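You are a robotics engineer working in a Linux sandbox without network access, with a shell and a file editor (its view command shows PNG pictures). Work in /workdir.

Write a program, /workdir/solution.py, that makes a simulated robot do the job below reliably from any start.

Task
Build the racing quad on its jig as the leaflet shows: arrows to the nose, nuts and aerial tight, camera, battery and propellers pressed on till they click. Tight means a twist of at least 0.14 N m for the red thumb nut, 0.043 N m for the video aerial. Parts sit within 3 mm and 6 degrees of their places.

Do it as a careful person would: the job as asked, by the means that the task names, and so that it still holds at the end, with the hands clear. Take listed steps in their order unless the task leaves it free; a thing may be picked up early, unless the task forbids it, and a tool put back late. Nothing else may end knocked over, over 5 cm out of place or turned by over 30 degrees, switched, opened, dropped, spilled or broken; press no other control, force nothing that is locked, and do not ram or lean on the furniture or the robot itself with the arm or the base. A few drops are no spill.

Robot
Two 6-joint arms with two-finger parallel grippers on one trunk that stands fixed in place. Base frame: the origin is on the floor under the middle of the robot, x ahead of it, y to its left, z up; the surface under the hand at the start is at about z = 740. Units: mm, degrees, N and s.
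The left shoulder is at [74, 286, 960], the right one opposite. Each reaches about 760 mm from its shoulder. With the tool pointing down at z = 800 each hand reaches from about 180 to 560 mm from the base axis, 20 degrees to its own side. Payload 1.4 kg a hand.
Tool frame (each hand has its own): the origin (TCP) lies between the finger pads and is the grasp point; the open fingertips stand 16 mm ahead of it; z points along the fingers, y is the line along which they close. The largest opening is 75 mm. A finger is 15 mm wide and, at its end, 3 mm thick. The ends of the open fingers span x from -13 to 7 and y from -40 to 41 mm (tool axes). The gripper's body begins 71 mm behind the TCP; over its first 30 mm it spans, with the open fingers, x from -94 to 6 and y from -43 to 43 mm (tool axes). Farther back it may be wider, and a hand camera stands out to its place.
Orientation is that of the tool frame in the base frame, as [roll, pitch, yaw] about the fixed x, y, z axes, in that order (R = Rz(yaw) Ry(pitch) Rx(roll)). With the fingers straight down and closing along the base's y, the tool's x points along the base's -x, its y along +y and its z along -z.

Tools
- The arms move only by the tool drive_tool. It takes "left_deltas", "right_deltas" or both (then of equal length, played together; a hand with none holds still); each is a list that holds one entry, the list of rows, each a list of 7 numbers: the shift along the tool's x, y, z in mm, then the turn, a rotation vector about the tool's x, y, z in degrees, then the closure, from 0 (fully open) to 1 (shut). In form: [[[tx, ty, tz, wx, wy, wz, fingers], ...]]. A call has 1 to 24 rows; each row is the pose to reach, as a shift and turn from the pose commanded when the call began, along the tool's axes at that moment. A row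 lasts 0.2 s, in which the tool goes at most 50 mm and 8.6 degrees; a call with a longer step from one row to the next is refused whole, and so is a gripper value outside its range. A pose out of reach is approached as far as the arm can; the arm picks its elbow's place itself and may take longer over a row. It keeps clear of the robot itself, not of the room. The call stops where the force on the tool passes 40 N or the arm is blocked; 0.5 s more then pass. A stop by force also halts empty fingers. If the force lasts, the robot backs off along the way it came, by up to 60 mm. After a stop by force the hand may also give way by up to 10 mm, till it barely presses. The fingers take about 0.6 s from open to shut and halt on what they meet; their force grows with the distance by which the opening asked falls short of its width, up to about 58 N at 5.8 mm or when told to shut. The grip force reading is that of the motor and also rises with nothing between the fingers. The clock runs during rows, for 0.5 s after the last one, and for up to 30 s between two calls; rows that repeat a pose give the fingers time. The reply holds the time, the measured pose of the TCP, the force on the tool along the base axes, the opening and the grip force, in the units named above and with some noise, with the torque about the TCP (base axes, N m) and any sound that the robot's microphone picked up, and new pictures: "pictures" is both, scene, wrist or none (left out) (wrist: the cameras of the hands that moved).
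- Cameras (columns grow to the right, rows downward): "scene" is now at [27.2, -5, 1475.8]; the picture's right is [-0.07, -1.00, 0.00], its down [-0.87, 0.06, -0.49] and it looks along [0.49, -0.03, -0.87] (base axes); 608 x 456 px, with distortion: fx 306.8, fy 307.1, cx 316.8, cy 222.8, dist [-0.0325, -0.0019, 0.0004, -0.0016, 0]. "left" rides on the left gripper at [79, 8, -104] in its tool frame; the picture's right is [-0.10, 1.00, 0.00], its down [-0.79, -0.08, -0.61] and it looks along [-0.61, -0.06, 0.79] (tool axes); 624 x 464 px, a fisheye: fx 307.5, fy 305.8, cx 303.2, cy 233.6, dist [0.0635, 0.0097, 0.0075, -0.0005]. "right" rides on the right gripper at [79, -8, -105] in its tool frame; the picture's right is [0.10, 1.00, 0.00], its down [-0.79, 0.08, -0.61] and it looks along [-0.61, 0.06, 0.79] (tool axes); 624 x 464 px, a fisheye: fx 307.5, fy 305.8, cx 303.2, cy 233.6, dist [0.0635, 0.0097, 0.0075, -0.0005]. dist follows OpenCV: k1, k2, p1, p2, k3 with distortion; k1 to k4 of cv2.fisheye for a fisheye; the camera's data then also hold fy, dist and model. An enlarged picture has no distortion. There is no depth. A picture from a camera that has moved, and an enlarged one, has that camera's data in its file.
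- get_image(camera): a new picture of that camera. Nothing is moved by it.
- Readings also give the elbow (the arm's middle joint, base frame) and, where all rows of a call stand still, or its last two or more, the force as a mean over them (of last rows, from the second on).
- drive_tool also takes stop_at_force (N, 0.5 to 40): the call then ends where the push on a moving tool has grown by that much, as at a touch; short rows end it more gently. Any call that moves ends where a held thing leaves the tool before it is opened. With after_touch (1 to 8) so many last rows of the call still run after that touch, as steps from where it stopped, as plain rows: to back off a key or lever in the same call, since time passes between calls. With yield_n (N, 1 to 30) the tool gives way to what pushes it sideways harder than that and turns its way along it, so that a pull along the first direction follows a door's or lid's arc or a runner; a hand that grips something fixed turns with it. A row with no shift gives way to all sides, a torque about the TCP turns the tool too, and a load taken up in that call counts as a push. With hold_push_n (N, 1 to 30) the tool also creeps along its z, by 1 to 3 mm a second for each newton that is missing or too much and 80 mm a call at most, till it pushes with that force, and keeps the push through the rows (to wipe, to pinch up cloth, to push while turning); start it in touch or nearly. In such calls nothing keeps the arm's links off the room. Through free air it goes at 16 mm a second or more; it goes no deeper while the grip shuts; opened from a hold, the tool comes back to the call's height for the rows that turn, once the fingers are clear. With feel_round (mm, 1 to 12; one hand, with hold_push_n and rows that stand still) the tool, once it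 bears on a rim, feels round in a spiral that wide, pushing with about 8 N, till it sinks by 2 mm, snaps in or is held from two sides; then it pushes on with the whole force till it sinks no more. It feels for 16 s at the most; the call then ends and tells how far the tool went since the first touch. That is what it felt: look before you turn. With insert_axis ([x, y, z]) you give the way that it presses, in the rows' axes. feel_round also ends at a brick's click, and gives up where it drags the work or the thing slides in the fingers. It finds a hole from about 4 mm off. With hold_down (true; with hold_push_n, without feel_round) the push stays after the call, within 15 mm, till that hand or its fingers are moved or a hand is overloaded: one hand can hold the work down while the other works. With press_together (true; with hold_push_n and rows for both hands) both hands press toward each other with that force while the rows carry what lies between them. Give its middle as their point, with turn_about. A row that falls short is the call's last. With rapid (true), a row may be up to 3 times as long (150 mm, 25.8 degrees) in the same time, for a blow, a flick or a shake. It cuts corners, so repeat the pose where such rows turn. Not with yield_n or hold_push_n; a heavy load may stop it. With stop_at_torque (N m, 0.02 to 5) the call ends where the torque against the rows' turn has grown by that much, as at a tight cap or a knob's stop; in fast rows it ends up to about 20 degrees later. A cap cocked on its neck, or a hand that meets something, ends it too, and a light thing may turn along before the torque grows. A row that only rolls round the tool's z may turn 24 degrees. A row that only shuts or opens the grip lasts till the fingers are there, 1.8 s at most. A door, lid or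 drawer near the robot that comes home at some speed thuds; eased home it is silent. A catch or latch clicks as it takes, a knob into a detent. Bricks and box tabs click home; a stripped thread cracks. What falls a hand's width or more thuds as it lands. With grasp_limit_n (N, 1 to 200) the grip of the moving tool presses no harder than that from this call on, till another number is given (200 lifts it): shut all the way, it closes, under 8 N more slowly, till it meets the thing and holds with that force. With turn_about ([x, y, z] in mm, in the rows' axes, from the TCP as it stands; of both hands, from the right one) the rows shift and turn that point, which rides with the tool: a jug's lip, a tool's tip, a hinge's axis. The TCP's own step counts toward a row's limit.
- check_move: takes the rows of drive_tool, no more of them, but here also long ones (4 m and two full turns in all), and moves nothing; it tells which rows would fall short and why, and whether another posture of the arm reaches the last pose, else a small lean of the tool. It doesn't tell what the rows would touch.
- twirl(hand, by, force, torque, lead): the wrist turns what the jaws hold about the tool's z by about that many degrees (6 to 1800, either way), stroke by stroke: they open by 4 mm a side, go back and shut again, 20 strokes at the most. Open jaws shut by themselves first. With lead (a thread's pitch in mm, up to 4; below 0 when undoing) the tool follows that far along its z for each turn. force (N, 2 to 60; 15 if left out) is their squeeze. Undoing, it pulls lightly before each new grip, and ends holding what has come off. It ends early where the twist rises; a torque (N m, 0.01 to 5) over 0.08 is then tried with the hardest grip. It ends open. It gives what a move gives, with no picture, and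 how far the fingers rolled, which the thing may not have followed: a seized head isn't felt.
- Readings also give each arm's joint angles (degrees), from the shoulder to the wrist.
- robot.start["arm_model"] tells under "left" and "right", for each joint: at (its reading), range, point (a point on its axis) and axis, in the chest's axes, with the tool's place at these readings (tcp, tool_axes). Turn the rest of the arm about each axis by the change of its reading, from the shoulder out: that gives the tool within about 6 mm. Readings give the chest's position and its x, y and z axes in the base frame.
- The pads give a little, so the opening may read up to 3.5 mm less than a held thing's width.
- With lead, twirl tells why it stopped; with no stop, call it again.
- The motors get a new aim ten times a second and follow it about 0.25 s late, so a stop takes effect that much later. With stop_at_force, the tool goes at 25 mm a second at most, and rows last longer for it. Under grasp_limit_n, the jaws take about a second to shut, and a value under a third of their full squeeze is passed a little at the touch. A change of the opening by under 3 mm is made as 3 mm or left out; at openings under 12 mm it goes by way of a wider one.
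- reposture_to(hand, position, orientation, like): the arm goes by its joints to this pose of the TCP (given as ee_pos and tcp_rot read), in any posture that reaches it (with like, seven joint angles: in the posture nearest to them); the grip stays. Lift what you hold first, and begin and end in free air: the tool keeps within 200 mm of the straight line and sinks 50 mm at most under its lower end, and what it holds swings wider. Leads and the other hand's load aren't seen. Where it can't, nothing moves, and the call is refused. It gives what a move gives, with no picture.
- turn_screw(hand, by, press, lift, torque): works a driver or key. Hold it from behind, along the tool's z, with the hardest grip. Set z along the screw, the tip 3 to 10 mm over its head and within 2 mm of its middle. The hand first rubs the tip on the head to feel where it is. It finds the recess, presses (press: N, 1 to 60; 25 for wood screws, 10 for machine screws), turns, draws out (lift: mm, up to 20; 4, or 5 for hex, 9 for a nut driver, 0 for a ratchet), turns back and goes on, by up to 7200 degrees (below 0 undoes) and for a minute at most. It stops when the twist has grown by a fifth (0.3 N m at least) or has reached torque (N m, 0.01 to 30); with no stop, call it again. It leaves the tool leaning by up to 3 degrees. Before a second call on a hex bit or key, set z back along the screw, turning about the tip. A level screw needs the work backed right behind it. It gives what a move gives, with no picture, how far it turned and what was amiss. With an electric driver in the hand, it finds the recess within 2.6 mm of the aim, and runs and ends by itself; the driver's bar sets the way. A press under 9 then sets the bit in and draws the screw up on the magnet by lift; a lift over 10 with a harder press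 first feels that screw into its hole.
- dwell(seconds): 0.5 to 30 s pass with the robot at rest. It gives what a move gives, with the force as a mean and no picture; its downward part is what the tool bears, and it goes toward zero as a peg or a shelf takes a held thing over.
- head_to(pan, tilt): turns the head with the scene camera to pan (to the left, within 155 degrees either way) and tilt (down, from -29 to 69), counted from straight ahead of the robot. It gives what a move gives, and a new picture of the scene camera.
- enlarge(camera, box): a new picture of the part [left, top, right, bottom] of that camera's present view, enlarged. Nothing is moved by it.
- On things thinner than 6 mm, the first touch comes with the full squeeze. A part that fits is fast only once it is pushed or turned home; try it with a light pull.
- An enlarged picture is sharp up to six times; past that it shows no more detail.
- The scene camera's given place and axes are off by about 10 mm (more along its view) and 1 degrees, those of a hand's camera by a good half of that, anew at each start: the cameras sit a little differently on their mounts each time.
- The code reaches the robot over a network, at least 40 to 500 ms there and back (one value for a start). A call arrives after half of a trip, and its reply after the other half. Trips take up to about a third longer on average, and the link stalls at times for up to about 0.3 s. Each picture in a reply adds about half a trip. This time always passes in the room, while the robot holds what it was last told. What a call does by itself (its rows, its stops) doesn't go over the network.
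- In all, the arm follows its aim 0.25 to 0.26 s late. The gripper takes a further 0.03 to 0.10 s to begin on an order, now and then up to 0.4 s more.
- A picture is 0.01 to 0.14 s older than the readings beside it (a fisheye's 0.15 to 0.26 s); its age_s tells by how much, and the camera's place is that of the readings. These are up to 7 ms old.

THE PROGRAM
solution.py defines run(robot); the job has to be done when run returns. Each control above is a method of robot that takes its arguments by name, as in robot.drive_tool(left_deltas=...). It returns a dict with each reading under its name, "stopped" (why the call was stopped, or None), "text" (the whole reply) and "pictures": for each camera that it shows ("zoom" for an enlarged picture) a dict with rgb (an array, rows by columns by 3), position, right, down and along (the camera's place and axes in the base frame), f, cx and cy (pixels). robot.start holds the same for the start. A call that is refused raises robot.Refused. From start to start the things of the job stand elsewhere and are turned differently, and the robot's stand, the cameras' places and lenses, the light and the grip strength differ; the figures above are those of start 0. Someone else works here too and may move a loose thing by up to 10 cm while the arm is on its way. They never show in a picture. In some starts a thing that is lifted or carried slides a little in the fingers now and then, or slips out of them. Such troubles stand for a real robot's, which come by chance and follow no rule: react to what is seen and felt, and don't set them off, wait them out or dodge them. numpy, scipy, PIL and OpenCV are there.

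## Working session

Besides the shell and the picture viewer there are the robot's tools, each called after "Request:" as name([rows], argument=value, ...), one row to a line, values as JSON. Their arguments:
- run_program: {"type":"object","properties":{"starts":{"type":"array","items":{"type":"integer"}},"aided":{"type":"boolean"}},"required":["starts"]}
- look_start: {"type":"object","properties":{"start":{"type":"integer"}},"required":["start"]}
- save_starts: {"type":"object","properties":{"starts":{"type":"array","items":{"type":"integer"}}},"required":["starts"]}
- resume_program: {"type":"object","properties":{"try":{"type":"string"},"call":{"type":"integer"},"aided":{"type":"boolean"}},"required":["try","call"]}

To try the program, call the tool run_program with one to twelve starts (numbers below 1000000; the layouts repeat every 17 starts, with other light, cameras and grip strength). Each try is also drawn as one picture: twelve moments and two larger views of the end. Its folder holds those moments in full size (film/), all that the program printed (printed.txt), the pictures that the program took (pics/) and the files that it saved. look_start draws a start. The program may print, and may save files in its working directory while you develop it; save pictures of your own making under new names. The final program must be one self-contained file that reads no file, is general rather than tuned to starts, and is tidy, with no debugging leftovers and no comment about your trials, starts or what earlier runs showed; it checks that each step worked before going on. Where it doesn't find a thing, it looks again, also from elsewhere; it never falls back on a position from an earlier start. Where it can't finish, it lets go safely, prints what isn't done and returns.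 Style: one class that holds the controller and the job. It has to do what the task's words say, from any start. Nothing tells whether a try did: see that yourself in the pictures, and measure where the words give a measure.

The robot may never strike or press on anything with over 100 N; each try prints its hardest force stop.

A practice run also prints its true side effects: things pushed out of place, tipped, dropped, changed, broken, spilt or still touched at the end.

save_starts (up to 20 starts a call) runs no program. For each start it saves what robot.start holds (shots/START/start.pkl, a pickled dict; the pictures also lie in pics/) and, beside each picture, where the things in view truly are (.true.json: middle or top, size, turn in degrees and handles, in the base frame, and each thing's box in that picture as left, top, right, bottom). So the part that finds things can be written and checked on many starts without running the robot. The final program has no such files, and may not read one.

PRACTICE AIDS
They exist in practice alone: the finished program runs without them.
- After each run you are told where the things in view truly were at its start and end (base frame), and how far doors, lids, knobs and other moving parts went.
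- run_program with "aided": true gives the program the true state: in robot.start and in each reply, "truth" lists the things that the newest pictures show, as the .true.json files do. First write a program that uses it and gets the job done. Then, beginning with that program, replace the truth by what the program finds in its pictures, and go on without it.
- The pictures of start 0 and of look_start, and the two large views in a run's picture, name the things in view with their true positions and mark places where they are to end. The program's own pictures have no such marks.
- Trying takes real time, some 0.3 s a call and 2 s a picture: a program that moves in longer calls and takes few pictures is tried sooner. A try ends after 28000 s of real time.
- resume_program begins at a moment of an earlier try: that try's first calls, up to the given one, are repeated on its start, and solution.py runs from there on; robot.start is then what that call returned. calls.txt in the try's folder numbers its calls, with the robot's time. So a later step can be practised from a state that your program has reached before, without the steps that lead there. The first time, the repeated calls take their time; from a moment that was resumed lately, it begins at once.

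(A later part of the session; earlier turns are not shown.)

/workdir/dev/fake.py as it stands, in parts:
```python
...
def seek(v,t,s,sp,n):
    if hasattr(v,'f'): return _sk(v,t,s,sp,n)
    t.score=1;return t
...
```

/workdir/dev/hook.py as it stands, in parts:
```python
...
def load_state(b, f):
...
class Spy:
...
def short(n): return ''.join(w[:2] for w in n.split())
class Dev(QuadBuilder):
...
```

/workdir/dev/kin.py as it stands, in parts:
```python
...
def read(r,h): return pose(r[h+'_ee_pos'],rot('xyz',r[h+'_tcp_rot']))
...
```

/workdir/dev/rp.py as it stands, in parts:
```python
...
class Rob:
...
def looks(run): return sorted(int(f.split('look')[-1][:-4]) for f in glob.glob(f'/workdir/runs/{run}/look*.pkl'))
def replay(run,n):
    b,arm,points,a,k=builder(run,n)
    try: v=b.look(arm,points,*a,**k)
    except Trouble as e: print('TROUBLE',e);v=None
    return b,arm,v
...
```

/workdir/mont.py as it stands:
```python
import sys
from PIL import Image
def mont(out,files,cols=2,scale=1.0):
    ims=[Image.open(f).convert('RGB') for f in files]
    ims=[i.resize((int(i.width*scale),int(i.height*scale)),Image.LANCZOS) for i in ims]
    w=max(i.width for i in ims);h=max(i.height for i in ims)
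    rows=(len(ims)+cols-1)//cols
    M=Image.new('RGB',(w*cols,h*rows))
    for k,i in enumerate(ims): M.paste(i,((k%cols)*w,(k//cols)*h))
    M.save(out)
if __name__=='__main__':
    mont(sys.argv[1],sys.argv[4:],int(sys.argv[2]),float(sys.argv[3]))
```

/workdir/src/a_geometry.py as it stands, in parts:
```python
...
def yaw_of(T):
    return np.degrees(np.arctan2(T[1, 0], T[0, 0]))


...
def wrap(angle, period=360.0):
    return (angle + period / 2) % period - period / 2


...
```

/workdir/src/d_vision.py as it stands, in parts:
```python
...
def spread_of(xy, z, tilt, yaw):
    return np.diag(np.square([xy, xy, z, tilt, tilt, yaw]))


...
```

```bash
cd /workdir; cat src/d_vision.py
```

```text
# ---------------------------------------------------------------- fitting models to pictures
# A body is a shape with a pose T, and what is believed of that pose: a mean (prior) and a
# covariance (spread) of the six-number step from it.  A view is a picture whose camera is such a body;
# its riders are bodies that move with the camera.

OPPONENT = np.array([[0.3, 0.3, 0.3], [0.707, -0.707, 0], [0.408, 0.408, -0.816]])
SEEN = 0.28  # the least share of a thing's edges that shows where the thing is


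def spread_of(xy, z, tilt, yaw):
    return np.diag(np.square([xy, xy, z, tilt, tilt, yaw]))


def level_spread(T, xy, z, tilt, yaw):
    """A spread along the room's axes, for a pose T in any attitude."""
    axes = np.kron(np.eye(2), T[:3, :3])
    return axes.T @ spread_of(xy, z, tilt, yaw) @ axes


def spread_within(T, sizes):
    """The spread of a pose T that wanders by these sizes along and about the axes it is given in."""
    lever = np.radians(np.cross(np.eye(3), T[:3, 3])).T
    axes = np.kron(np.eye(2), T[:3, :3].T) @ np.block([[np.eye(3), lever], [0 * lever, np.eye(3)]])
    return axes @ np.diag(np.square(sizes)) @ axes.T


def body(name, form, T, spread=None):
    return Record(name=name, form=form, T=T, prior=T, spread=spread, score=0.0, seen=0, sought=0, loose=False)


def settle(thing, T, spread):
    thing.T, thing.prior, thing.spread = T, T, spread


def tone(rgb):
    """Colours as brightness and two hues, in which a change of light is only an offset."""
    return (np.log(np.asarray(rgb, np.float32) + 10) @ OPPONENT.T).astype(np.float32)


def camera_pose(picture):
    axes = np.array([picture["right"], picture["down"], picture["along"]]).T
    return pose(picture["position"], Rotation.from_matrix(axes).as_matrix())


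def make_view(picture, T=None, spread=None):
    rgb = picture["rgb"].astype(np.float32)
    view = body("view", None, camera_pose(picture) if T is None else T, spread)
    view.f, view.centre, view.size = picture["f"], np.array([picture["cx"], picture["cy"]]), np.array(rgb.shape[1::-1])
    view.riders = []
    view.rgb, view.tones = cv2.GaussianBlur(rgb, (0, 0), 0.6), tone(cv2.GaussianBlur(rgb, (0, 0), 1.0))
    return view


def pixels(view, points):
    local = carry(inverse(view.T), points)
    return view.centre + view.f * local[..., :2] / np.maximum(local[..., 2:], 1e-3)


def sight_lines(view, uv):
    xy = (np.asarray(uv, float) - view.centre) / view.f
    return unit(np.concatenate([xy, np.ones_like(xy[..., :1])], -1)) @ view.T[:3, :3].T


def on_plane(view, uv, z):
    rays = sight_lines(view, uv)
    return view.T[:3, 3] + rays * (z - view.T[2, 3]) / np.minimum(rays[..., 2:], -1e-3)


def in_frame(view, uv, margin=0):
    return ((uv >= margin) & (uv <= view.size - 1 - margin)).all(-1)


def reach_for(view, thing, length):
    """So many mm at the thing, as a reach in pixels."""
    return int(np.clip(length * view.f / norm(thing.T[:3, 3] - view.T[:3, 3]), 5, 40))


def read_pixels(image, uv):
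    uv = uv.astype(np.float32)
    grid = uv.reshape(len(uv), -1, 2)
    found = cv2.remap(image, grid, None, cv2.INTER_LINEAR, borderMode=cv2.BORDER_REPLICATE)
    return found.reshape(*uv.shape[:-1], *image.shape[2:])


def trace(scene, eye, rays):
    """What the rays meet among the bodies or on the table: depth, shaded colour and which body."""
    depth = (TABLE_Z - eye[2]) / np.minimum(rays[:, 2], -1e-3)
    colour, owner = np.tile(np.array(TABLE_BLUE, float), (len(rays), 1)), np.full(len(rays), -1)
    for k, thing in enumerate(scene):
        back = inverse(thing.T)
        local_eye, local_rays = carry(back, eye), rays @ back[:3, :3].T
        offset = thing.form.middle - local_eye
        near = np.nonzero(offset @ offset - (local_rays @ offset) ** 2 < thing.form.radius ** 2)[0]
        if len(near):
            d, c, n = cast(thing.form, local_eye, local_rays[near])
            first = (d < depth[near]) | (np.isfinite(d) & (owner[near] < 0))
            shade = 0.58 + 0.42 * (n[first] @ thing.T[2, :3]).clip(-0.6, 1)
            depth[near[first]], colour[near[first]], owner[near[first]] = d[first], c[first] * shade[:, None], k
    return depth, colour, owner


def visible_edges(view, thing, scene, most=400):
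    """Samples of the body's edges that should show in the view, with the tones on their two sides."""
    eye = view.T[:3, 3]
    edge = edge_points(thing.form, carry(inverse(thing.T), eye))
    index = np.nonzero(edge.usable & in_frame(view, pixels(view, carry(thing.T, edge.points)), 4))[0]
    if len(index) > 3 * most:
        index = index[np.linspace(0, len(index) - 1, 3 * most).astype(int)]
    points, across = carry(thing.T, edge.points[index]), edge.across[index] @ thing.T[:3, :3].T
    distance = norm(points - eye)
    gap = np.maximum(1.5 * distance / view.f, 0.35 + 0.45 * edge.bevel[index])
    sides = np.vstack([points - across * gap[:, None], points + across * gap[:, None]])
    for rider, T in view.riders:
        rider.T = view.T @ T
    scene = [thing] + [other for other in scene + [rider for rider, _ in view.riders] if other is not thing]
    depth, colour, owner = trace(scene, eye, unit(sides - eye))
    depth, tones, owner = depth.reshape(2, -1) - distance, tone(colour).reshape(2, -1, 3), owner.reshape(2, -1)
    slack = 4 * gap + 0.5 + edge.bulge[index] * np.sqrt(gap)
    at_edge = (owner == 0) & (np.abs(depth) < slack)
    keep = np.where(edge.outline[index], at_edge[0] & (depth[1] > -4 * gap - 0.5), at_edge[0] & at_edge[1])
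    keep &= norm(tones[1] - tones[0]) > 0.16
    keep = np.nonzero(keep)[0]
    if len(keep) > most:
        keep = keep[np.linspace(0, len(keep) - 1, most).astype(int)]
    index, points = index[keep], points[keep]
    uv = pixels(view, points)
    tangent = unit(pixels(view, points + 0.1 * edge.tangent[index] @ thing.T[:3, :3].T) - uv)
    normal = tangent[:, ::-1] * (1, -1)
    normal *= np.sign(dot(normal, pixels(view, points + 0.1 * across[keep]) - uv))[:, None]
    return Record(view=view, thing=thing, index=index, points=edge.points[index], normal=normal,
                  inner=tones[0, keep], outer=tones[1, keep], outline=edge.outline[index])


def likeness(seen, expected):
    """From 0 to 1: how well steps of tone across an edge agree with the expected ones; shading may add to these."""
    shading = np.clip(seen[..., :1] - expected[..., :1], -0.35, 0.35)
    expected = expected + shading * np.float32([1, 0, 0])
    square = np.maximum(dot(expected, expected), 0.04)
    share = dot(seen, expected) / square
    miss = np.sqrt(np.maximum(dot(seen, seen) / square - share ** 2, 0))
    return np.clip(np.minimum(1.6 * share, 1) - 0.9 * miss / np.maximum(share, 0.6), 0, 1)


def find_edges(samples, reach):
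    """Looks across each sampled edge, up to reach pixels either way, for its place in the picture."""
    view, normal = samples.view, samples.normal
    uv = pixels(view, carry(samples.thing.T, samples.points))
    offsets = np.arange(-reach - 3, reach + 4)
    line = uv[:, None] + offsets[:, None] * normal[:, None]
    beside = 1.2 * normal[:, None, ::-1] * (1, -1)
    tones = read_pixels(view.tones, line)
    rgb = sum(read_pixels(view.rgb, line + k * beside) for k in (-1, 0, 1)) / 3
    match = likeness(tones[:, 4:] - tones[:, :-4], (samples.outer - samples.inner)[:, None])[:, 1:-1]
    slope = norm(rgb[:, 2:] - rgb[:, :-2])[:, 1:-1]
    before, here, after = slope[:, :-2], slope[:, 1:-1], slope[:, 2:]
    peak = (here >= before) & (here > after)
    merit = match * peak * (0.5 + 0.5 * here / (here.max(1, keepdims=True) + 1e-6))
    best = (merit * (1 - 0.5 * (offsets[3:-3] / (reach + 1)) ** 2)).argmax(1)
    pick = np.arange(len(uv)), best
    fine = 0.5 * (before - after)[pick] / np.minimum((before + after - 2 * here)[pick], -1e-6)
    samples.found = uv + normal * (offsets[3:-3][best] + fine.clip(-0.5, 0.5))[:, None]
    samples.match = match[pick] * peak[pick] * in_frame(view, samples.found, 2)
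    samples.weight = samples.match * np.minimum(here[pick] / 20, 1) * np.where(samples.outline, 1, 0.5)


def misses(samples):
    """How far, in pixels, the found edges lie from the model's, and how that changes with the
    steps of the body and of the camera."""
    view, thing, normal = samples.view, samples.thing, samples.normal
    relative = inverse(view.T) @ thing.T
    local = carry(relative, samples.points)
    xy = local[:, :2] / local[:, 2:]
    pull = np.c_[normal, -dot(normal, xy)] * view.f / local[:, 2:]
    pull_body = pull @ relative[:3, :3]
    return (dot(samples.found - view.centre - view.f * xy, normal),
            np.c_[pull_body, np.radians(np.cross(samples.points, pull_body))],
            -np.c_[pull, np.radians(np.cross(local, pull))])


def fit(views, things, scene, reach=12, most=400):
    """Moves the things and cameras that have a spread till the models lie on the pictures' edges.
    Each gets its remaining covariance as .doubt; each thing is told how many of its edge
    samples were .sought and .seen, and their ratio as .score."""
    free = [b for b in (*views, *things) if b.spread is not None]
    slot = {id(b): np.arange(6 * k, 6 * k + 6) for k, b in enumerate(free)}
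    reaches = [r for r in (40, 24, 14, 8) if r < reach] + [5, 3, 3]
    for k, reach in enumerate([int(reach)] + reaches):
        if k in (0, len(reaches) - 2):
            sets = [visible_edges(view, thing, scene, most) for view in views for thing in things]
            sets = [s for s in sets if len(s.points) > 3]
        for samples in sets:
            find_edges(samples, reach)
        for softness in (0.8 * reach, 0.45 * reach, 0.25 * reach):
            H, g = np.zeros((6 * len(free),) * 2), np.zeros(6 * len(free))
            for b in free:
                info = np.linalg.inv(b.spread)
                H[np.ix_(slot[id(b)], slot[id(b)])] = info
                g[slot[id(b)]] = -info @ step_of(inverse(b.prior) @ b.T)
            for samples in sets:
                miss, by_body, by_camera = misses(samples)
                weight = samples.weight / (1 + (miss / softness) ** 2) ** 2 / (0.5 + softness) ** 2
                movers = [(b, J) for b, J in ((samples.thing, by_body), (samples.view, by_camera)) if id(b) in slot]
                if movers:
                    where, J = np.concatenate([slot[id(b)] for b, _ in movers]), np.hstack([J for _, J in movers])
                    H[np.ix_(where, where)] += J.T @ (J * weight[:, None])
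                    g[where] += J.T @ (miss * weight)
            steps = np.linalg.solve(H, g)
            for b in free:
                b.T = b.T @ pose_of(steps[slot[id(b)]])
    doubt = np.linalg.inv(H)
    for b in free:
        b.doubt = doubt[np.ix_(slot[id(b)], slot[id(b)])]
    for thing in things:
        mine = [s for s in sets if s.thing is thing]
        hits = np.concatenate([(s.match > 0.25) & (np.abs(misses(s)[0]) < 1.5) for s in mine] or [[]])
        thing.seen, thing.sought, thing.score = hits.sum(), len(hits), hits.sum() / max(len(hits), 1)
    return sets


def best_shift(sets, reach, stride):
    """The shift in the picture that lays the sampled edges best on it, and how well they then agree."""
    view = sets[0].view
    uv = np.vstack([pixels(view, carry(s.thing.T, s.points)) for s in sets])
    normal, expected = np.vstack([s.normal for s in sets]), np.vstack([s.outer - s.inner for s in sets])
    keep = np.linspace(0, len(uv) - 1, min(len(uv), 160)).astype(int)
    span = np.arange(-(reach // stride), reach // stride + 1) * stride
    shifts = np.stack(np.meshgrid(span, span), -1).reshape(-1, 2)
    places, gap = uv[keep, None] + shifts, normal[keep, None] * (1.2 + 0.6 * stride)
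    steps = read_pixels(view.tones, places + gap) - read_pixels(view.tones, places - gap)
    agreement = likeness(steps, expected[keep, None]).mean(0)
    return shifts[agreement.argmax()], agreement.max()


def swing(view, point, shift):
    """The turn about the camera that moves a point by a shift in the picture."""
    uv = pixels(view, point)
    axis = np.cross(sight_lines(view, uv), sight_lines(view, uv + shift))
    return pose(view.T[:3, 3]) @ pose(rotation=Rotation.from_rotvec(axis).as_matrix()) @ pose(-view.T[:3, 3])


def lock_on(view, things, scene, reach):
    """Turns the camera, by up to reach pixels, to where the things' edges lie best on the picture."""
    sets = [s for s in (visible_edges(view, thing, scene, 120) for thing in things) if len(s.points) > 3]
    start, tried = view.T, []
    for roll in (0, -2, 2, -4, 4)[:1 + 2 * (reach // 40)] if sets else ():
        view.T = start @ flat(0, 0, 0, roll)
        shift, merit = best_shift(sets, reach, 2 + reach // 40)
        tried.append((merit, inverse(swing(view, view.T[:3, 3] + 200 * sight_lines(view, view.size / 2), shift)) @ view.T))
    view.T = max(tried, key=lambda trial: trial[0], default=(0, start))[1]


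def share_found(things):
    return sum(thing.seen for thing in things) / max(1.0, sum(thing.sought for thing in things))


def find_bearings(view, things, reach):
    """Fits the camera and the things in view from several starts and keeps the likeliest fit; tells if that was good."""
    trials = []
    for swing_reach, edge_reach in (reach, max(10, reach // 4)), (0, 18), (min(2 * reach + 20, 160), 20):
        camera, copies = copy(view), [copy(thing) for thing in things]
        if swing_reach:
            lock_on(camera, copies, copies, swing_reach)
        fit([camera], copies, copies, edge_reach, 250)
        change = step_of(inverse(view.prior) @ camera.T)
        surprise = np.sqrt(change @ np.linalg.solve(view.spread, change))
        trials.append((share_found(copies) - 0.02 * max(0, surprise - 5), camera, copies))
        if trials[-1][0] > 0.68:
            break
    merit, camera, copies = max(trials, key=lambda trial: trial[0])
    if merit < SEEN:
        return False
    for original, fitted in zip([view, *things], [camera, *copies]):
        vars(original).update(vars(fitted))
    return True


def seek(view, thing, scene, spread, tries):
    """A copy of the thing, fitted from several starts within a spread, in a view that is taken as true."""
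    camera, trials = copy(view), []
    camera.spread, scene = None, [other for other in scene if other is not thing]
    for k, draw in enumerate(np.random.default_rng(1).normal(size=(tries, 6))):
        trial = body(thing.name, thing.form, thing.prior, spread)
        trial.T = thing.prior @ pose_of(np.linalg.cholesky(spread) @ draw * (k > 0))
        fit([camera], [trial], scene, reach_for(view, thing, 2.5 + min(k, 1)), 300)
        trials.append(trial)
    most = max(trial.sought for trial in trials)
    return max(trials, key=lambda trial: trial.seen / max(trial.sought, 0.7 * most, 1))
```

```bash
cd /workdir; python mont.py v/m.png 2 1.0 runs/034_start18/ov944.jpg runs/034_start18/ov948.jpg; grep -n "seated" runs/034_start18/log.txt | head -5; grep -E "grar" runs/034_start18/log.txt | sed -E 's/ +([0-9]+) LOOK.*\] (.*)/\1 \2/' | grep -oE "^ *[0-9]+|grar[0-9]+" | tr '\n' ' ' | cut -c1-2500
```

```text
46: seated True [-0.4  0.1  0.3 -0.1  0.  -0.1]
73: seated True [-0.2 -0.5  0.6 -0.1 -0.5 -0.3]
162: seated True [ 0.  -0.4  1.  -0.  -0.3  0. ]
230: seated True [ 0.1  0.5  0.2  0.2 -0.1 -0.2]
263: seated True [-0.  -0.3  0.1  0.1  0.1  0.1]
15 grar77 grar64 17 grar82 grar80 21 grar84 grar75 23 grar72 grar78 35 37 39 41 44 grar86 48 grar76 grar54 50 grar71 55 57 59 62 grar75 grar57 82 grar92 84 grar56 92 94 96 98 117 grar97 grar65 121 grar69 grar80 130 132 134 136 139 grar74 143 grar61 grar80 145 grar67 147 grar70 152 154 156 158 179 grar68 grar76 181 grar65 186 188 190 193 grar66 grar66 204 206 210 212 215 grar62 grar71 246 248 263 265 267 269 272 grar74 grar76 276 grar87 284 286 293 grar82 301 303 305 308 grar76 grar73 312 grar67 321 323 325 328 grar62 grar71 333 grar62 370 384 404 406 408 410 412 414 416 418 422 grar73 grar75 434 436 438 440 443 grar84 grar64 446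 grar69 453 459 462 grar57 465 grar46 grar71 467 grar64 grar70 469 grar63 grar89 471 grar69 grar100 473 grar65 grar76 478 480 482 484 486 489 grar70 grar71 500 502 504 506 637 grar74 grar66 641 grar67 643 grar40 649 651 653 850 grar71 grar65 860 934 grar53 944 946 948 950 952 954 956 958 960 962 964 966 968 970 989 grar63 996 998 1000 1002 1004 1006 1008 1010 1012 1014 1016 1018 1020 1039 grar41 1046 1048 1050 1052 1054 1056 1058 1060 1062 1064 1066 1068 1070 1089 grar50 1096 1098 1100 1102 1104 1106 1108 1110 1112 1114 1116 1118 1120 1162 grar68 1169 1171 1173 1175 1177 1179 1181 1183 1185 1187 1189 1191 1193 1195 1214 grar66 1221 1223 1225 1227 1229 1231 1233 1235 1237 1239 1241 1243 1245 1264 grar71 1271 1273 1275 1277 1279 1281 1283 1285 1287 1289 1291 1293 1295 1297 1299 1318 grar70 1327 1329 1331 1333 1335 1337 1339 1341 1343 1345 1347 1349 1351 1353 1401 grar12 1408 1410 1412 1414 1416 1418 1420 1422 1424 1426 1428 1430 1432 1451 grar22 1458 1460 1462 1464 1466 1468 1470 1472 1474 1476 1478 1480 1482 1484 1486 1488 1507 grar65 1514 1516 1518 1520 1522 1524 1526 1528 1530 1532 1534 1536 1538 1540 1542 1544 1563 grar67 1570 1572 1574 1576 1578 1580 1582 1584 1586 1588 1590 1592 1594 1621 1623 1625 1627 1629 1631 1635 grar78 grar74 1638 grar20 1645 1647 1649 1651 1656 grar7 1667 1669 1677 grar76 1685 1687 1706 grar68 1708 grar82 1713 1715 1734 grar65 grar44 1736 grar59 1741 1774 grar72 1778 grar66 1783 1785 1787 1789 1813 grar52 1820 1822 1824 1826 1828 1830 1832 1836 grar21 grar46 
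```

View /workdir/v/m.png

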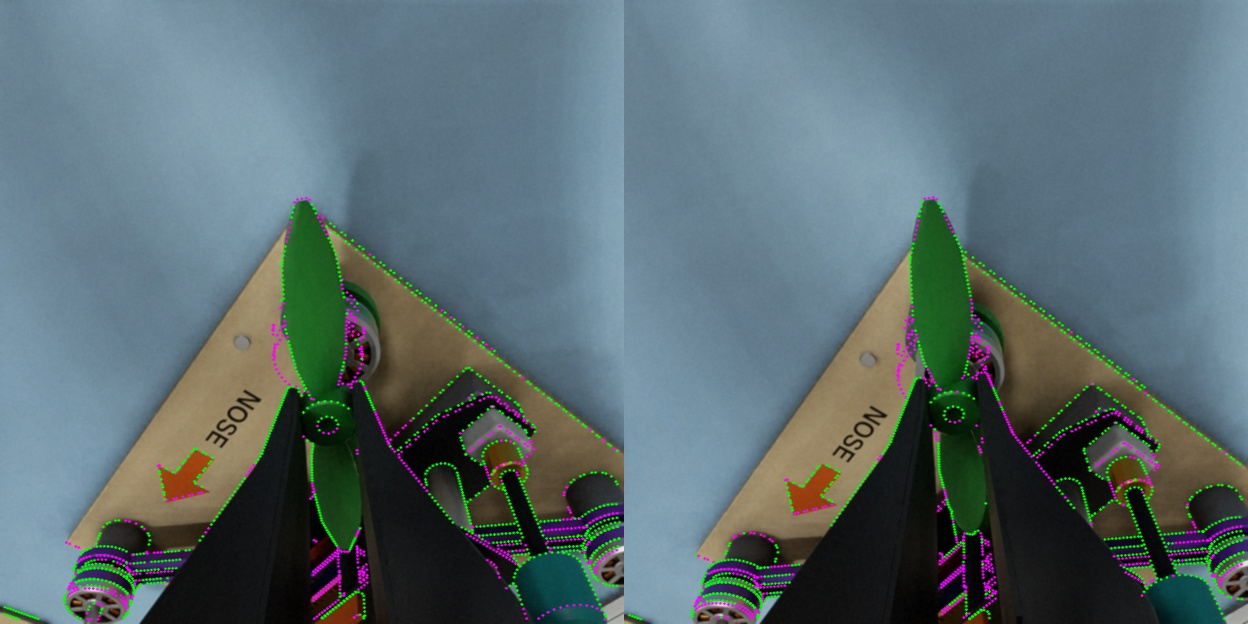

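```bash
cd /workdir; cat > dev/t41.py <<'E'
exec(open('/workdir/dev/rp.py').read().split('if __name__')[0])
# arm yaws over time, from the saved look states (fitted T of the previous look)
for run in sys.argv[1:]:
    b=Dev(Spy(Rob(run)));last={};print(run)
    picks=[];n=0
    for l in open(f'/workdir/runs/{run}/log.txt'):
        w=l.split()
        if w and w[0].isdigit(): n=int(w[0])
        if l.startswith(' pick'): picks.append((n,short(l[6:].split(' left')[0].split(' right')[0])))
    out=[[] for _ in range(4)]
    for n in looks(run):
        load_state(b,f'/workdir/runs/{run}/look{n}.pkl')
        for k,s in enumerate(b.steps[1]):
            if s.part is not None and s.part.score>0.6 and s.part.sought>80:
                y=wrap(yaw_of(s.part.T)-yaw_of(b.jig.T)-yaw_of(s.T))
                if k not in last or abs(y-last[k])>0.9:
                    last[k]=y; out[k].append(f'{n}{[p for m,p in picks if m<n-4][-1]}:{y:.1f}')
    for k in range(4): print(' ',k,b.steps[1][k].name[0],' '.join(out[k]))
E
python dev/t41.py 034_start18 034_start17 034_start29 034_start28
```

```text
034_start18
  0 g 197grar:-0.6 1638pupr:0.4 1687grpr:-0.9
  1 p 219puar:-0.2 853nu:-1.7 989grpr:-0.2 998grpr:-1.1 1039grpr:-0.2 1048grpr:-1.1 1089grpr:-0.2 1518grpr:-1.3 1563grpr:-0.2
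  2 g 66grar:-0.3 272rebo:-1.2 286blbo:0.1 305blbo:-1.0 323yebo:0.1 641nu:-1.1 991grpr:-3.4 1613pupr:-0.3 1623pupr:-3.6 1679grpr:-0.4 1708grpr:-1.5 1713grpr:-0.2
  3 p 143puar:-0.2 276rebo:-1.1 361ca:-0.2 946grpr:-1.5 1039grpr:-0.2 1048grpr:-1.6 1264grpr:-0.2 1410grpr:-1.7 1627pupr:-0.4 1629pupr:1.3 1708grpr:0.2 1813ba:2.1
034_start17
  0 g 144grar:0.1 452nu:1.0 764pupr:0.1
  1 p 107puar:0.8 613ae:-0.4 691ae:1.0 710pupr:-0.5 764pupr:0.8
  2 g 65grar:-0.4 104puar:-1.4 121grar:-0.4 766pupr:-1.4
  3 p 88puar:3.1 721grpr:1.0 764pupr:3.1 775pupr:2.0
034_start29
  0 g 105grar:0.2 743ae:-0.8 876grpr:0.1
  1 p 65puar:-0.0 825pupr:2.2 859pupr:3.4 896grpr:2.5 937grpr:-0.0 946grpr:1.8 986grpr:-0.0 1000grpr:2.3 1040grpr:-0.0 1052grpr:2.4 1092grpr:-0.0 1163grpr:2.2
  2 g 125grar:0.1 530nu:-1.1 1144pupr:-4.7
  3 p 84puar:-0.3 306topl:0.6 896grpr:-1.4 986grpr:-0.3 1006grpr:-1.3
034_start28
  0 g 105grar:-1.3
  1 p 63puar:-0.1
  2 g 126grar:-0.4
  3 p 84puar:-0.1
```

```bash
cd /workdir; cat > dev/t42.py <<'E'
exec(open('/workdir/dev/rp.py').read().split('if __name__')[0])
LOG=lambda *a:None
run=sys.argv[1];lo,hi=map(int,sys.argv[2:4])
picks=[];n=0
for l in open(f'/workdir/runs/{run}/log.txt'):
    w=l.split()
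    if w and w[0].isdigit(): n=int(w[0])
    if l.startswith(' pick'): picks.append((n,l[6:].split(' cost')[0]))
for n in looks(run):
    if not lo<=n<=hi: continue
    b,arm,v=replay(run,n); o=[]
    if v is None or not v.placed: continue
    others=[t for t in b.scene if t is not arm.held]
    for k,s in enumerate(b.steps[1]):
        if s.part is None or s.part.sought<40: o.append(' '*14); continue
        f=seek(v,s.part,others,spread_of(0.3,0.3,0.3,3),8)
        o.append(f'{wrap(yaw_of(f.T)-yaw_of(b.jig.T)-yaw_of(s.T)):5.1f} s{f.score*100:2.0f} n{f.sought:3d}' if f.score>0.45 else '     ?        ')
    if ''.join(o).strip(): print(n,'|'.join(o),'pl %.1f'%wrap(yaw_of(b.steps[0][0].part.T)-yaw_of(b.jig.T)),[p for m,p in picks if m<n][-1],flush=True)
E
(python dev/t42.py 034_start18 500 946 > v/a.txt &  python dev/t42.py 034_start29 330 900 > v/b.txt; wait); cat v/a.txt; echo; cat v/b.txt
```

```text
500  -0.7 s66 n143| -0.7 s59 n300| -0.1 s76 n 67|               pl -0.6 nut left
502  -0.6 s64 n148| -0.7 s61 n300| -0.4 s81 n 88|               pl -0.8 nut left
504  -0.7 s65 n 91| -0.7 s54 n300| -0.5 s79 n 91|               pl -0.7 nut left
506  -0.6 s65 n 93| -0.8 s55 n300| -0.5 s82 n 89|               pl -0.7 nut left
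637  -0.4 s67 n244| -1.1 s67 n300| -1.1 s73 n282| -0.2 s68 n157 pl -0.5 nut left
641  -0.3 s66 n300|              |              |               pl -0.6 nut right
649  -1.2 s66 n182| -0.9 s66 n300| -1.0 s62 n300|  0.3 s83 n189 pl -0.7 nut right
651  -1.3 s61 n170| -0.9 s66 n300| -1.0 s65 n300|  0.3 s77 n176 pl -0.5 nut right
653  -1.2 s61 n166| -0.8 s65 n300| -0.9 s64 n300|  0.3 s76 n171 pl -0.4 nut right
850  -0.8 s65 n262| -1.8 s70 n300| -1.6 s68 n225| -0.8 s73 n175 pl -0.8 nut right
860  -1.0 s50 n 58| -2.3 s52 n137| -0.5 s80 n300| -0.7 s70 n116 pl -0.4 aerial right
867               |              |              | -1.1 s65 n 72 pl -0.1 aerial left
879               | -1.8 s61 n300|              |               pl -0.8 aerial left
881               | -1.8 s62 n300|              |               pl -0.7 aerial left
883               | -1.8 s61 n300|              |               pl -0.8 aerial left
885               | -1.8 s58 n300|              |               pl -0.8 aerial left
887               | -1.8 s57 n300|              |               pl -0.9 aerial left
934               | -1.4 s64 n300| -3.5 s85 n 74|               pl -0.7 aerial left
944               | -1.4 s71 n246| -3.8 s53 n 87| -1.6 s67 n300 pl -0.7 green propeller left
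946               | -1.3 s70 n227| -3.8 s58 n104| -1.5 s67 n300 pl -0.7 green propeller left

331   0.3 s62 n211| -0.4 s69 n121|  0.2 s64 n300|  0.6 s67 n269 pl -0.2 nut right
333   0.2 s62 n206| -0.4 s63 n123|  0.2 s61 n300|  0.6 s65 n258 pl -0.2 nut right
353   0.2 s74 n119|              |              |               pl -0.0 nut right
354  -0.1 s59 n300|              |  0.2 s65 n300|  0.1 s69 n300 pl -0.2 nut right
369   0.4 s64 n300|              |              |               pl -0.3 nut right
381   0.1 s59 n188| -0.8 s66 n134|  0.1 s63 n300|  0.7 s64 n260 pl -0.3 nut right
383   0.1 s61 n183| -0.5 s73 n107|  0.2 s64 n300|  0.5 s68 n238 pl 0.1 nut right
385   0.1 s64 n183| -0.8 s68 n108|  0.2 s63 n300|  0.5 s69 n227 pl 0.2 nut right
517   0.4 s66 n300| -0.5 s67 n300| -0.8 s61 n106|  1.1 s65 n275 pl -0.2 nut right
528               |              | -1.2 s63 n183|               pl -0.8 nut right
530               |              | -1.2 s57 n 82|               pl -0.9 nut right
532               |              | -1.1 s54 n 97|               pl -0.8 nut right
534               |              | -1.1 s55 n 95|               pl -0.9 nut right
536               |              | -1.1 s52 n 66|               pl -0.9 nut right
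538               |              | -1.0 s55 n 82|               pl -0.8 nut right
540               |              | -1.1 s54 n 93|               pl -0.6 nut right
542               |              | -1.0 s55 n110|               pl -0.6 nut right
544               |              | -1.1 s52 n 97|               pl -0.7 nut right
546               |              | -1.0 s49 n 72|               pl -0.5 nut right
548               |              | -1.1 s49 n 70|               pl -0.6 nut right
738               | -0.7 s56 n252| -1.8 s47 n137|               pl 0.0 nut right
741  -1.0 s71 n107|              |              |               pl 0.0 aerial right
749               |              | -1.9 s67 n 75|               pl -0.8 aerial right
811               |  2.0 s57 n295|              |               pl -0.5 aerial right
823               |  2.2 s72 n200|              |               pl -0.6 purple propeller left
825               |  2.2 s67 n162|              |               pl -0.6 purple propeller left
827               |  2.1 s67 n173|              |               pl -0.6 purple propeller left
829               |  2.1 s63 n173|              |               pl -0.6 purple propeller left
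831               |  2.1 s69 n163|              |               pl -0.7 purple propeller left
833               |  2.0 s69 n181|              |               pl -0.6 purple propeller left
835               |  2.0 s62 n168|              |               pl -0.6 purple propeller left
837               |  1.9 s62 n170|              |               pl -0.6 purple propeller left
839               |  1.9 s64 n166|              |               pl -0.6 purple propeller left
841               |  1.8 s65 n175|              |               pl -0.6 purple propeller left
843               |  1.8 s66 n174|              |               pl -0.6 purple propeller left
845               |  1.8 s64 n169|              |               pl -0.6 purple propeller left
847               |  1.7 s63 n159|              |               pl -0.7 purple propeller left
849               |  1.7 s68 n165|              |               pl -0.6 purple propeller left
851               |  1.7 s65 n161|              |               pl -0.6 purple propeller left
853               |  3.5 s68 n186|              |               pl -0.6 purple propeller left
855               |  3.5 s68 n193|              |               pl -0.6 purple propeller left
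859               |  3.3 s46 n219|              |               pl -0.5 purple propeller left
874   0.1 s84 n233|              |              |               pl 0.0 green propeller left
876   0.7 s53 n169|              |              |               pl 0.0 green propeller left
878   0.7 s64 n182|              |              |               pl 0.0 green propeller left
882   0.8 s82 n211|              |              |               pl 0.0 green propeller left
894               |  2.9 s73 n229| -2.6 s55 n106| -1.6 s66 n300 pl -0.7 green propeller left
896               |  2.9 s72 n249| -2.6 s60 n105| -1.6 s63 n284 pl -0.8 green propeller left
898               |  2.9 s72 n233| -3.6 s49 n112| -1.6 s62 n229 pl -0.7 green propeller left
900               |  2.3 s72 n246|     ?        | -1.6 s66 n259 pl -0.8 green propeller left
```

```bash
cd /workdir; for r in 17 29; do grep -B14 "could not be lined" runs/034_start$r/log.txt | cut -c1-230; done; grep -n -B12 "FOUND 1771" runs/034_start18/log.txt | cut -c1-200; grep -B22 "FOUND 1703" runs/034_start18/log.txt | cut -c1-230 | head -22
```

```text
  734 LOOK f405 0.1s tip [-0.1 -0.8 -0.2 -0.1  0.1  0.1] pupr81
  735 drive l n15  [330.9 364.6 761.6] F [-0. -0.  1.] o 29.9 g 0.1  
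   miss [-0.   0.   0.1] [-0.  -0.2 -0.2] r283
  736 LOOK f588 0.1s tip [-0.1 -0.2  0.1 -0.   0.  -0. ] pupr71
  737 drive l n1 grasp_lim=45.0 [328.9 362.9 761.7] F [ 1.  0. -1.] o 13.0 g 41.2  
  738 drive l n5  [328.2 359.9 805.4] F [-1. -1. -1.] o 13.0 g 41.8  
  739 drive l n24  [458.7  28.  882.2] F [-1.  1.  0.] o 12.6 g 40.8  
  740 drive l n8  [411.9 -83.  858.4] F [-3.  2. -1.] o 12.6 g 41.4  
  741 drive l n10  [412.6 -82.5 831.3] F [-3.  1.  1.] o 12.6 g 41.0  
   miss [1.  1.  3.4] [-0.5 -0.1 -0.1] r512
  742 LOOK f569 1.3s tip [ 1.5  0.3  0.9  0.1  0.2 -0.4] ji44 tr79 topl21 bopl46 grar62 grar16 puar52 rebo39 blbo3 pupr10 sl46 ca78 grip [ 0.  -0.   0.   0.   0.2  0. ] 
  743 drive l n11  [409.4 -81.  827.9] F [0. 0. 0.] o 12.6 g 41.1  
   miss [0.6 0.8 1. ] [-0.5 -0.1 -0. ] r510
  744 LOOK f560 1.1s tip [ 0.2 -0.1  0.2 -0.   0.1 -0.1] ji46 tr77 topl21 bopl50 grar69 grar18 puar48 rebo40 blbo0 pupr10 sl54 ca81 grip [ 0.   0.   0.  -0.   0.1  0. ] 
TROUBLE the purple propeller could not be lined up
  324 drive r n5  [ 388.8 -294.4  803.4] F [-1. -0.  1.] o 17.9 g 39.8  
  325 drive r n16  [417.2  19.8 881.2] F [ 0. -1.  0.] o 17.9 g 39.9  
  326 drive r n10  [418.1  18.8 853.5] F [ 2.  2. -0.] o 17.9 g 40.4  
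   miss [-0.  -1.4  2.4] [ 0.2 -0.2 -0.1] r475
  327 LOOK f875 1.4s tip [-0.2  0.8 -0.4 -0.1 -0.  -0.2] ji80 topl54 bopl39 grar67 grar63 puar65 puar68 rebo46 yebo12 nu38 sl77 ca66 grip [-2.5 -0.  -1.2  0.1 -0.1 -0. ] SLID
  328 drive r n11  [415.5  17.2 847.5] F [-4. -2. -1.] o 17.9 g 40.5  
   miss [-2.1  2.  -2.1] [-0.2  0.1  0.1] r475
  329 LOOK f878 1.3s tip [ 0.2 -0.   0.2 -0.  -0.  -0. ] ji81 topl52 bopl39 grar62 grar61 puar65 puar65 rebo63 nu48 sl92 ca67 grip [-0.1 -0.   0.   0.   0.3 -0. ] 
  330 drive r n11  [420.8  18.1 850.8] F [0. 0. 0.] o 17.9 g 39.8  
   miss [ 2.6 -0.9  1.2] [-0.  -0.3 -0.1] r475
  331 LOOK f880 1.4s tip [-0.  -0.  -0.1 -0.   0.  -0. ] ji81 topl58 bopl33 grar63 grar61 puar69 puar68 rebo30 blbo14 yebo4 nu40 sl68 ca66 grip [-0.  -0.   0.   0.  -0.1  0. ] 
  332 drive r n11  [417.2  17.3 847.7] F [ 2.  2. -0.] o 17.9 g 40.3  
   miss [-0.8  0.7 -2. ] [-0.1 -0.1 -0.2] r475
  333 LOOK f881 1.4s tip [-0.1  0.1  0.  -0.   0.  -0. ] ji78 topl53 bopl38 grar62 grar60 puar62 puar65 rebo46 yebo11 nu44 sl86 ca66 grip [ 0.   0.   0.   0.   0.1 -0. ] 
TROUBLE the nut could not be lined up
--
  1096 drive l n15  [251.7 481.  758.7] F [0. 0. 0.] o 29.8 g 0.3  
   miss [ 0.8 -1.3  1.2] [-0.1  0.1 -0.2] r247
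  1097 LOOK f615 0.1s tip [-0.1 -0.1 -0.  -0.   0.1 -0. ] pupr76
  1098 drive l n1 grasp_lim=45.0 [251.5 480.1 758.7] F [-0. -1. -0.] o 12.8 g 41.4  
  1099 drive l n5  [251.9 476.  801.6] F [-1. -1. -1.] o 12.8 g 41.4  
  1100 drive l n24  [393.3 313.2 890.2] F [-3. -0. -1.] o 12.8 g 40.6  
  1101 drive l n24  [361.3  33.  866.9] F [-1.  2. -1.] o 12.8 g 41.0  
  1102 drive l n3  [340.3  -4.2 848. ] F [0. 1. 0.] o 12.8 g 41.2  
  1103 drive l n10  [339.6  -4.4 821.4] F [ 1. -1.  0.] o 12.8 g 41.0  
   miss [0.8 0.9 1.1] [-0.2  0.1 -0.2] r409
  1104 LOOK f546 0.3s tip [-0.3  0.2  0.3  0.1  0.1  0. ] ji99 tr61 topl85 bopl72 puar52 pupr8 ca50 nu68 grip [ 0. -0.  0.  0.  0. -0.] 
  1105 drive l n11  [337.8  -2.4 819.9] F [-0.  1.  0.] o 12.8 g 41.7  
   miss [-0.5  0.9  0. ] [-0.2  0.1 -0.3] r407
  1106 LOOK f545 0.4s tip [-0.   0.2 -0.2  0.1  0.  -0. ] ji99 tr69 topl78 bopl69 puar51 pupr10 ca43 nu67 grip [-0.3  0.1 -0.1 -0.1 -0.2  0.2] 
TROUBLE the purple propeller could not be lined up
2287-  1754 drive l n7  [582.  -47.6 823.9] F [-2.  2.  4.] o 12.2 g 40.7  stops so far: 3
2288-  1755 LOOK f871 0.7s tip [ 0.1  0.9 -0.  -0.1  0.1  0. ] topl56 grip [ 0.  0.  0. -0.  0.  0.] 
2289- at [-2.8 -0.4 -0.5 -0.   0.9  0.6]
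2290- PRESS 22
2291-  1756 drive l n6  [580.8 -47.1 864.8] F [-2.  2. -1.] o 12.2 g 40.4  stops so far: 3
2292-  1757 drive l n19  [330.4  50.5 797.5] F [0. 0. 1.] o 12.2 g 39.6  stops so far: 3
2293-  1758 drive l n10  [328.9  52.3 763.3] F [-0.  1.  4.] o 12.2 g 40.3  stops so far: 3
2294-   miss [1.4 2.4 0.6] [-0.2 -0.1  0.6] r357
2295-  1759 drive l n1  [327.   50.3 764.3] F [ 0.  1. -0.] o 29.2 g 0.0  stops so far: 3
2296-  1760 drive l n5  [326.1  49.7 805.6] F [ 0. -0. -1.] o 29.2 g 0.1  stops so far: 3
2297-  1761 drive l n15  [ 296.7  340.  1124.1] F [-0. -1. -0.] o 29.2 g 0.1  stops so far: 3
2298-SURVEY 1771 gone []
2299:FOUND 1771 grpr[341  74 745] s0.95 m1.92 n 23 0s
  1678 drive r n15  [354.2  72.2 751.9] F [-0. -0.  0.] o 29.5 g 0.0  stops so far: 3
   miss [-0.   0.1 -0.5] [0.4 0.  0.3] r468
  1679 LOOK f732 0.3s tip [ 1.2 -0.4  0.4  0.2 -0.1  0.1] grpr53
  1680 drive r n1 grasp_lim=45.0 [352.3  73.  752.2] F [0. 0. 1.] o 12.2 g 28.4  stops so far: 3
  1681 drive r n5  [350.5  68.9 793.6] F [ 0.  0. -1.] o 12.2 g 40.9  stops so far: 3
  1682 drive r n24  [534.9  -0.3 861.5] F [-1. -2. -0.] o 12.2 g 40.3  stops so far: 3
  1683 drive r n8  [591.9 -38.4 842.8] F [-2. -3. -0.] o 12.2 g 40.5  stops so far: 3
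  1684 drive r n10  [593.6 -39.  817.3] F [0. 1. 1.] o 12.2 g 40.4  stops so far: 3
   miss [0.8 1.9 1.7] [ 0.6 -0.2  0.1] r590
  1685 LOOK f682 0.8s tip [-0.4  1.8 -0.2 -0.2 -0.  -0. ] ra94 topl66 bopl22 grpr3 nu50 sl67 grar71 ca24 grip [ 0.1 -0.   0.1  0.   0.3  0. ] 
  1686 drive r n11  [592.9 -41.5 816.5] F [3. 1. 0.] o 12.2 g 41.0  stops so far: 3
   miss [0.  1.7 0.6] [ 0.7 -0.1  0.5] r589
  1687 LOOK f677 0.8s tip [ 0.2 -0.  -0.   0.  -0.  -0. ] ra90 topl61 bopl19 grpr33 nu67 sl56 grar61 ca39 grip [-1.1  0.1 -0.6 -0.2  1.1 -0.1] SLID
TROUBLE the green propeller has slid too far in the fingers
  1688 drive r n6  [593.9 -45.9 852.7] F [4. 3. 0.] o 12.2 g 41.1  stops so far: 3
  1689 drive r n19  [350.3  71.4 792.3] F [ 0.  2. -1.] o 11.9 g 40.1  stops so far: 3
  1690 drive r n10  [349.3  72.3 760.7] F [-0. -2.  2.] o 11.9 g 40.6  stops so far: 3
   miss [-2.1 -0.5  1.9] [0.8 0.  0.6] r471
  1691 drive r n1  [349.   71.8 761.1] F [ 2. -0. -0.] o 29.2 g 0.0  stops so far: 3
  1692 drive r n5  [347.7  66.  798.9] F [ 0.  0. -1.] o 29.2 g 0.1  stops so far: 3
  1693 drive r n18  [ 300.3 -346.3 1123. ] F [1. 0. 2.] o 29.2 g 0.0  stops so far: 3
SURVEY 1703 gone []
```

```bash
cd /workdir; python mont.py v/m.png 3 0.8 runs/034_start17/ov744.jpg runs/034_start29/ov1106.jpg runs/034_start18/ov1685.jpg runs/034_start17/ov736.jpg runs/034_start29/ov1097.jpg runs/034_start18/ov1687.jpg
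```

```text
(no output)
```

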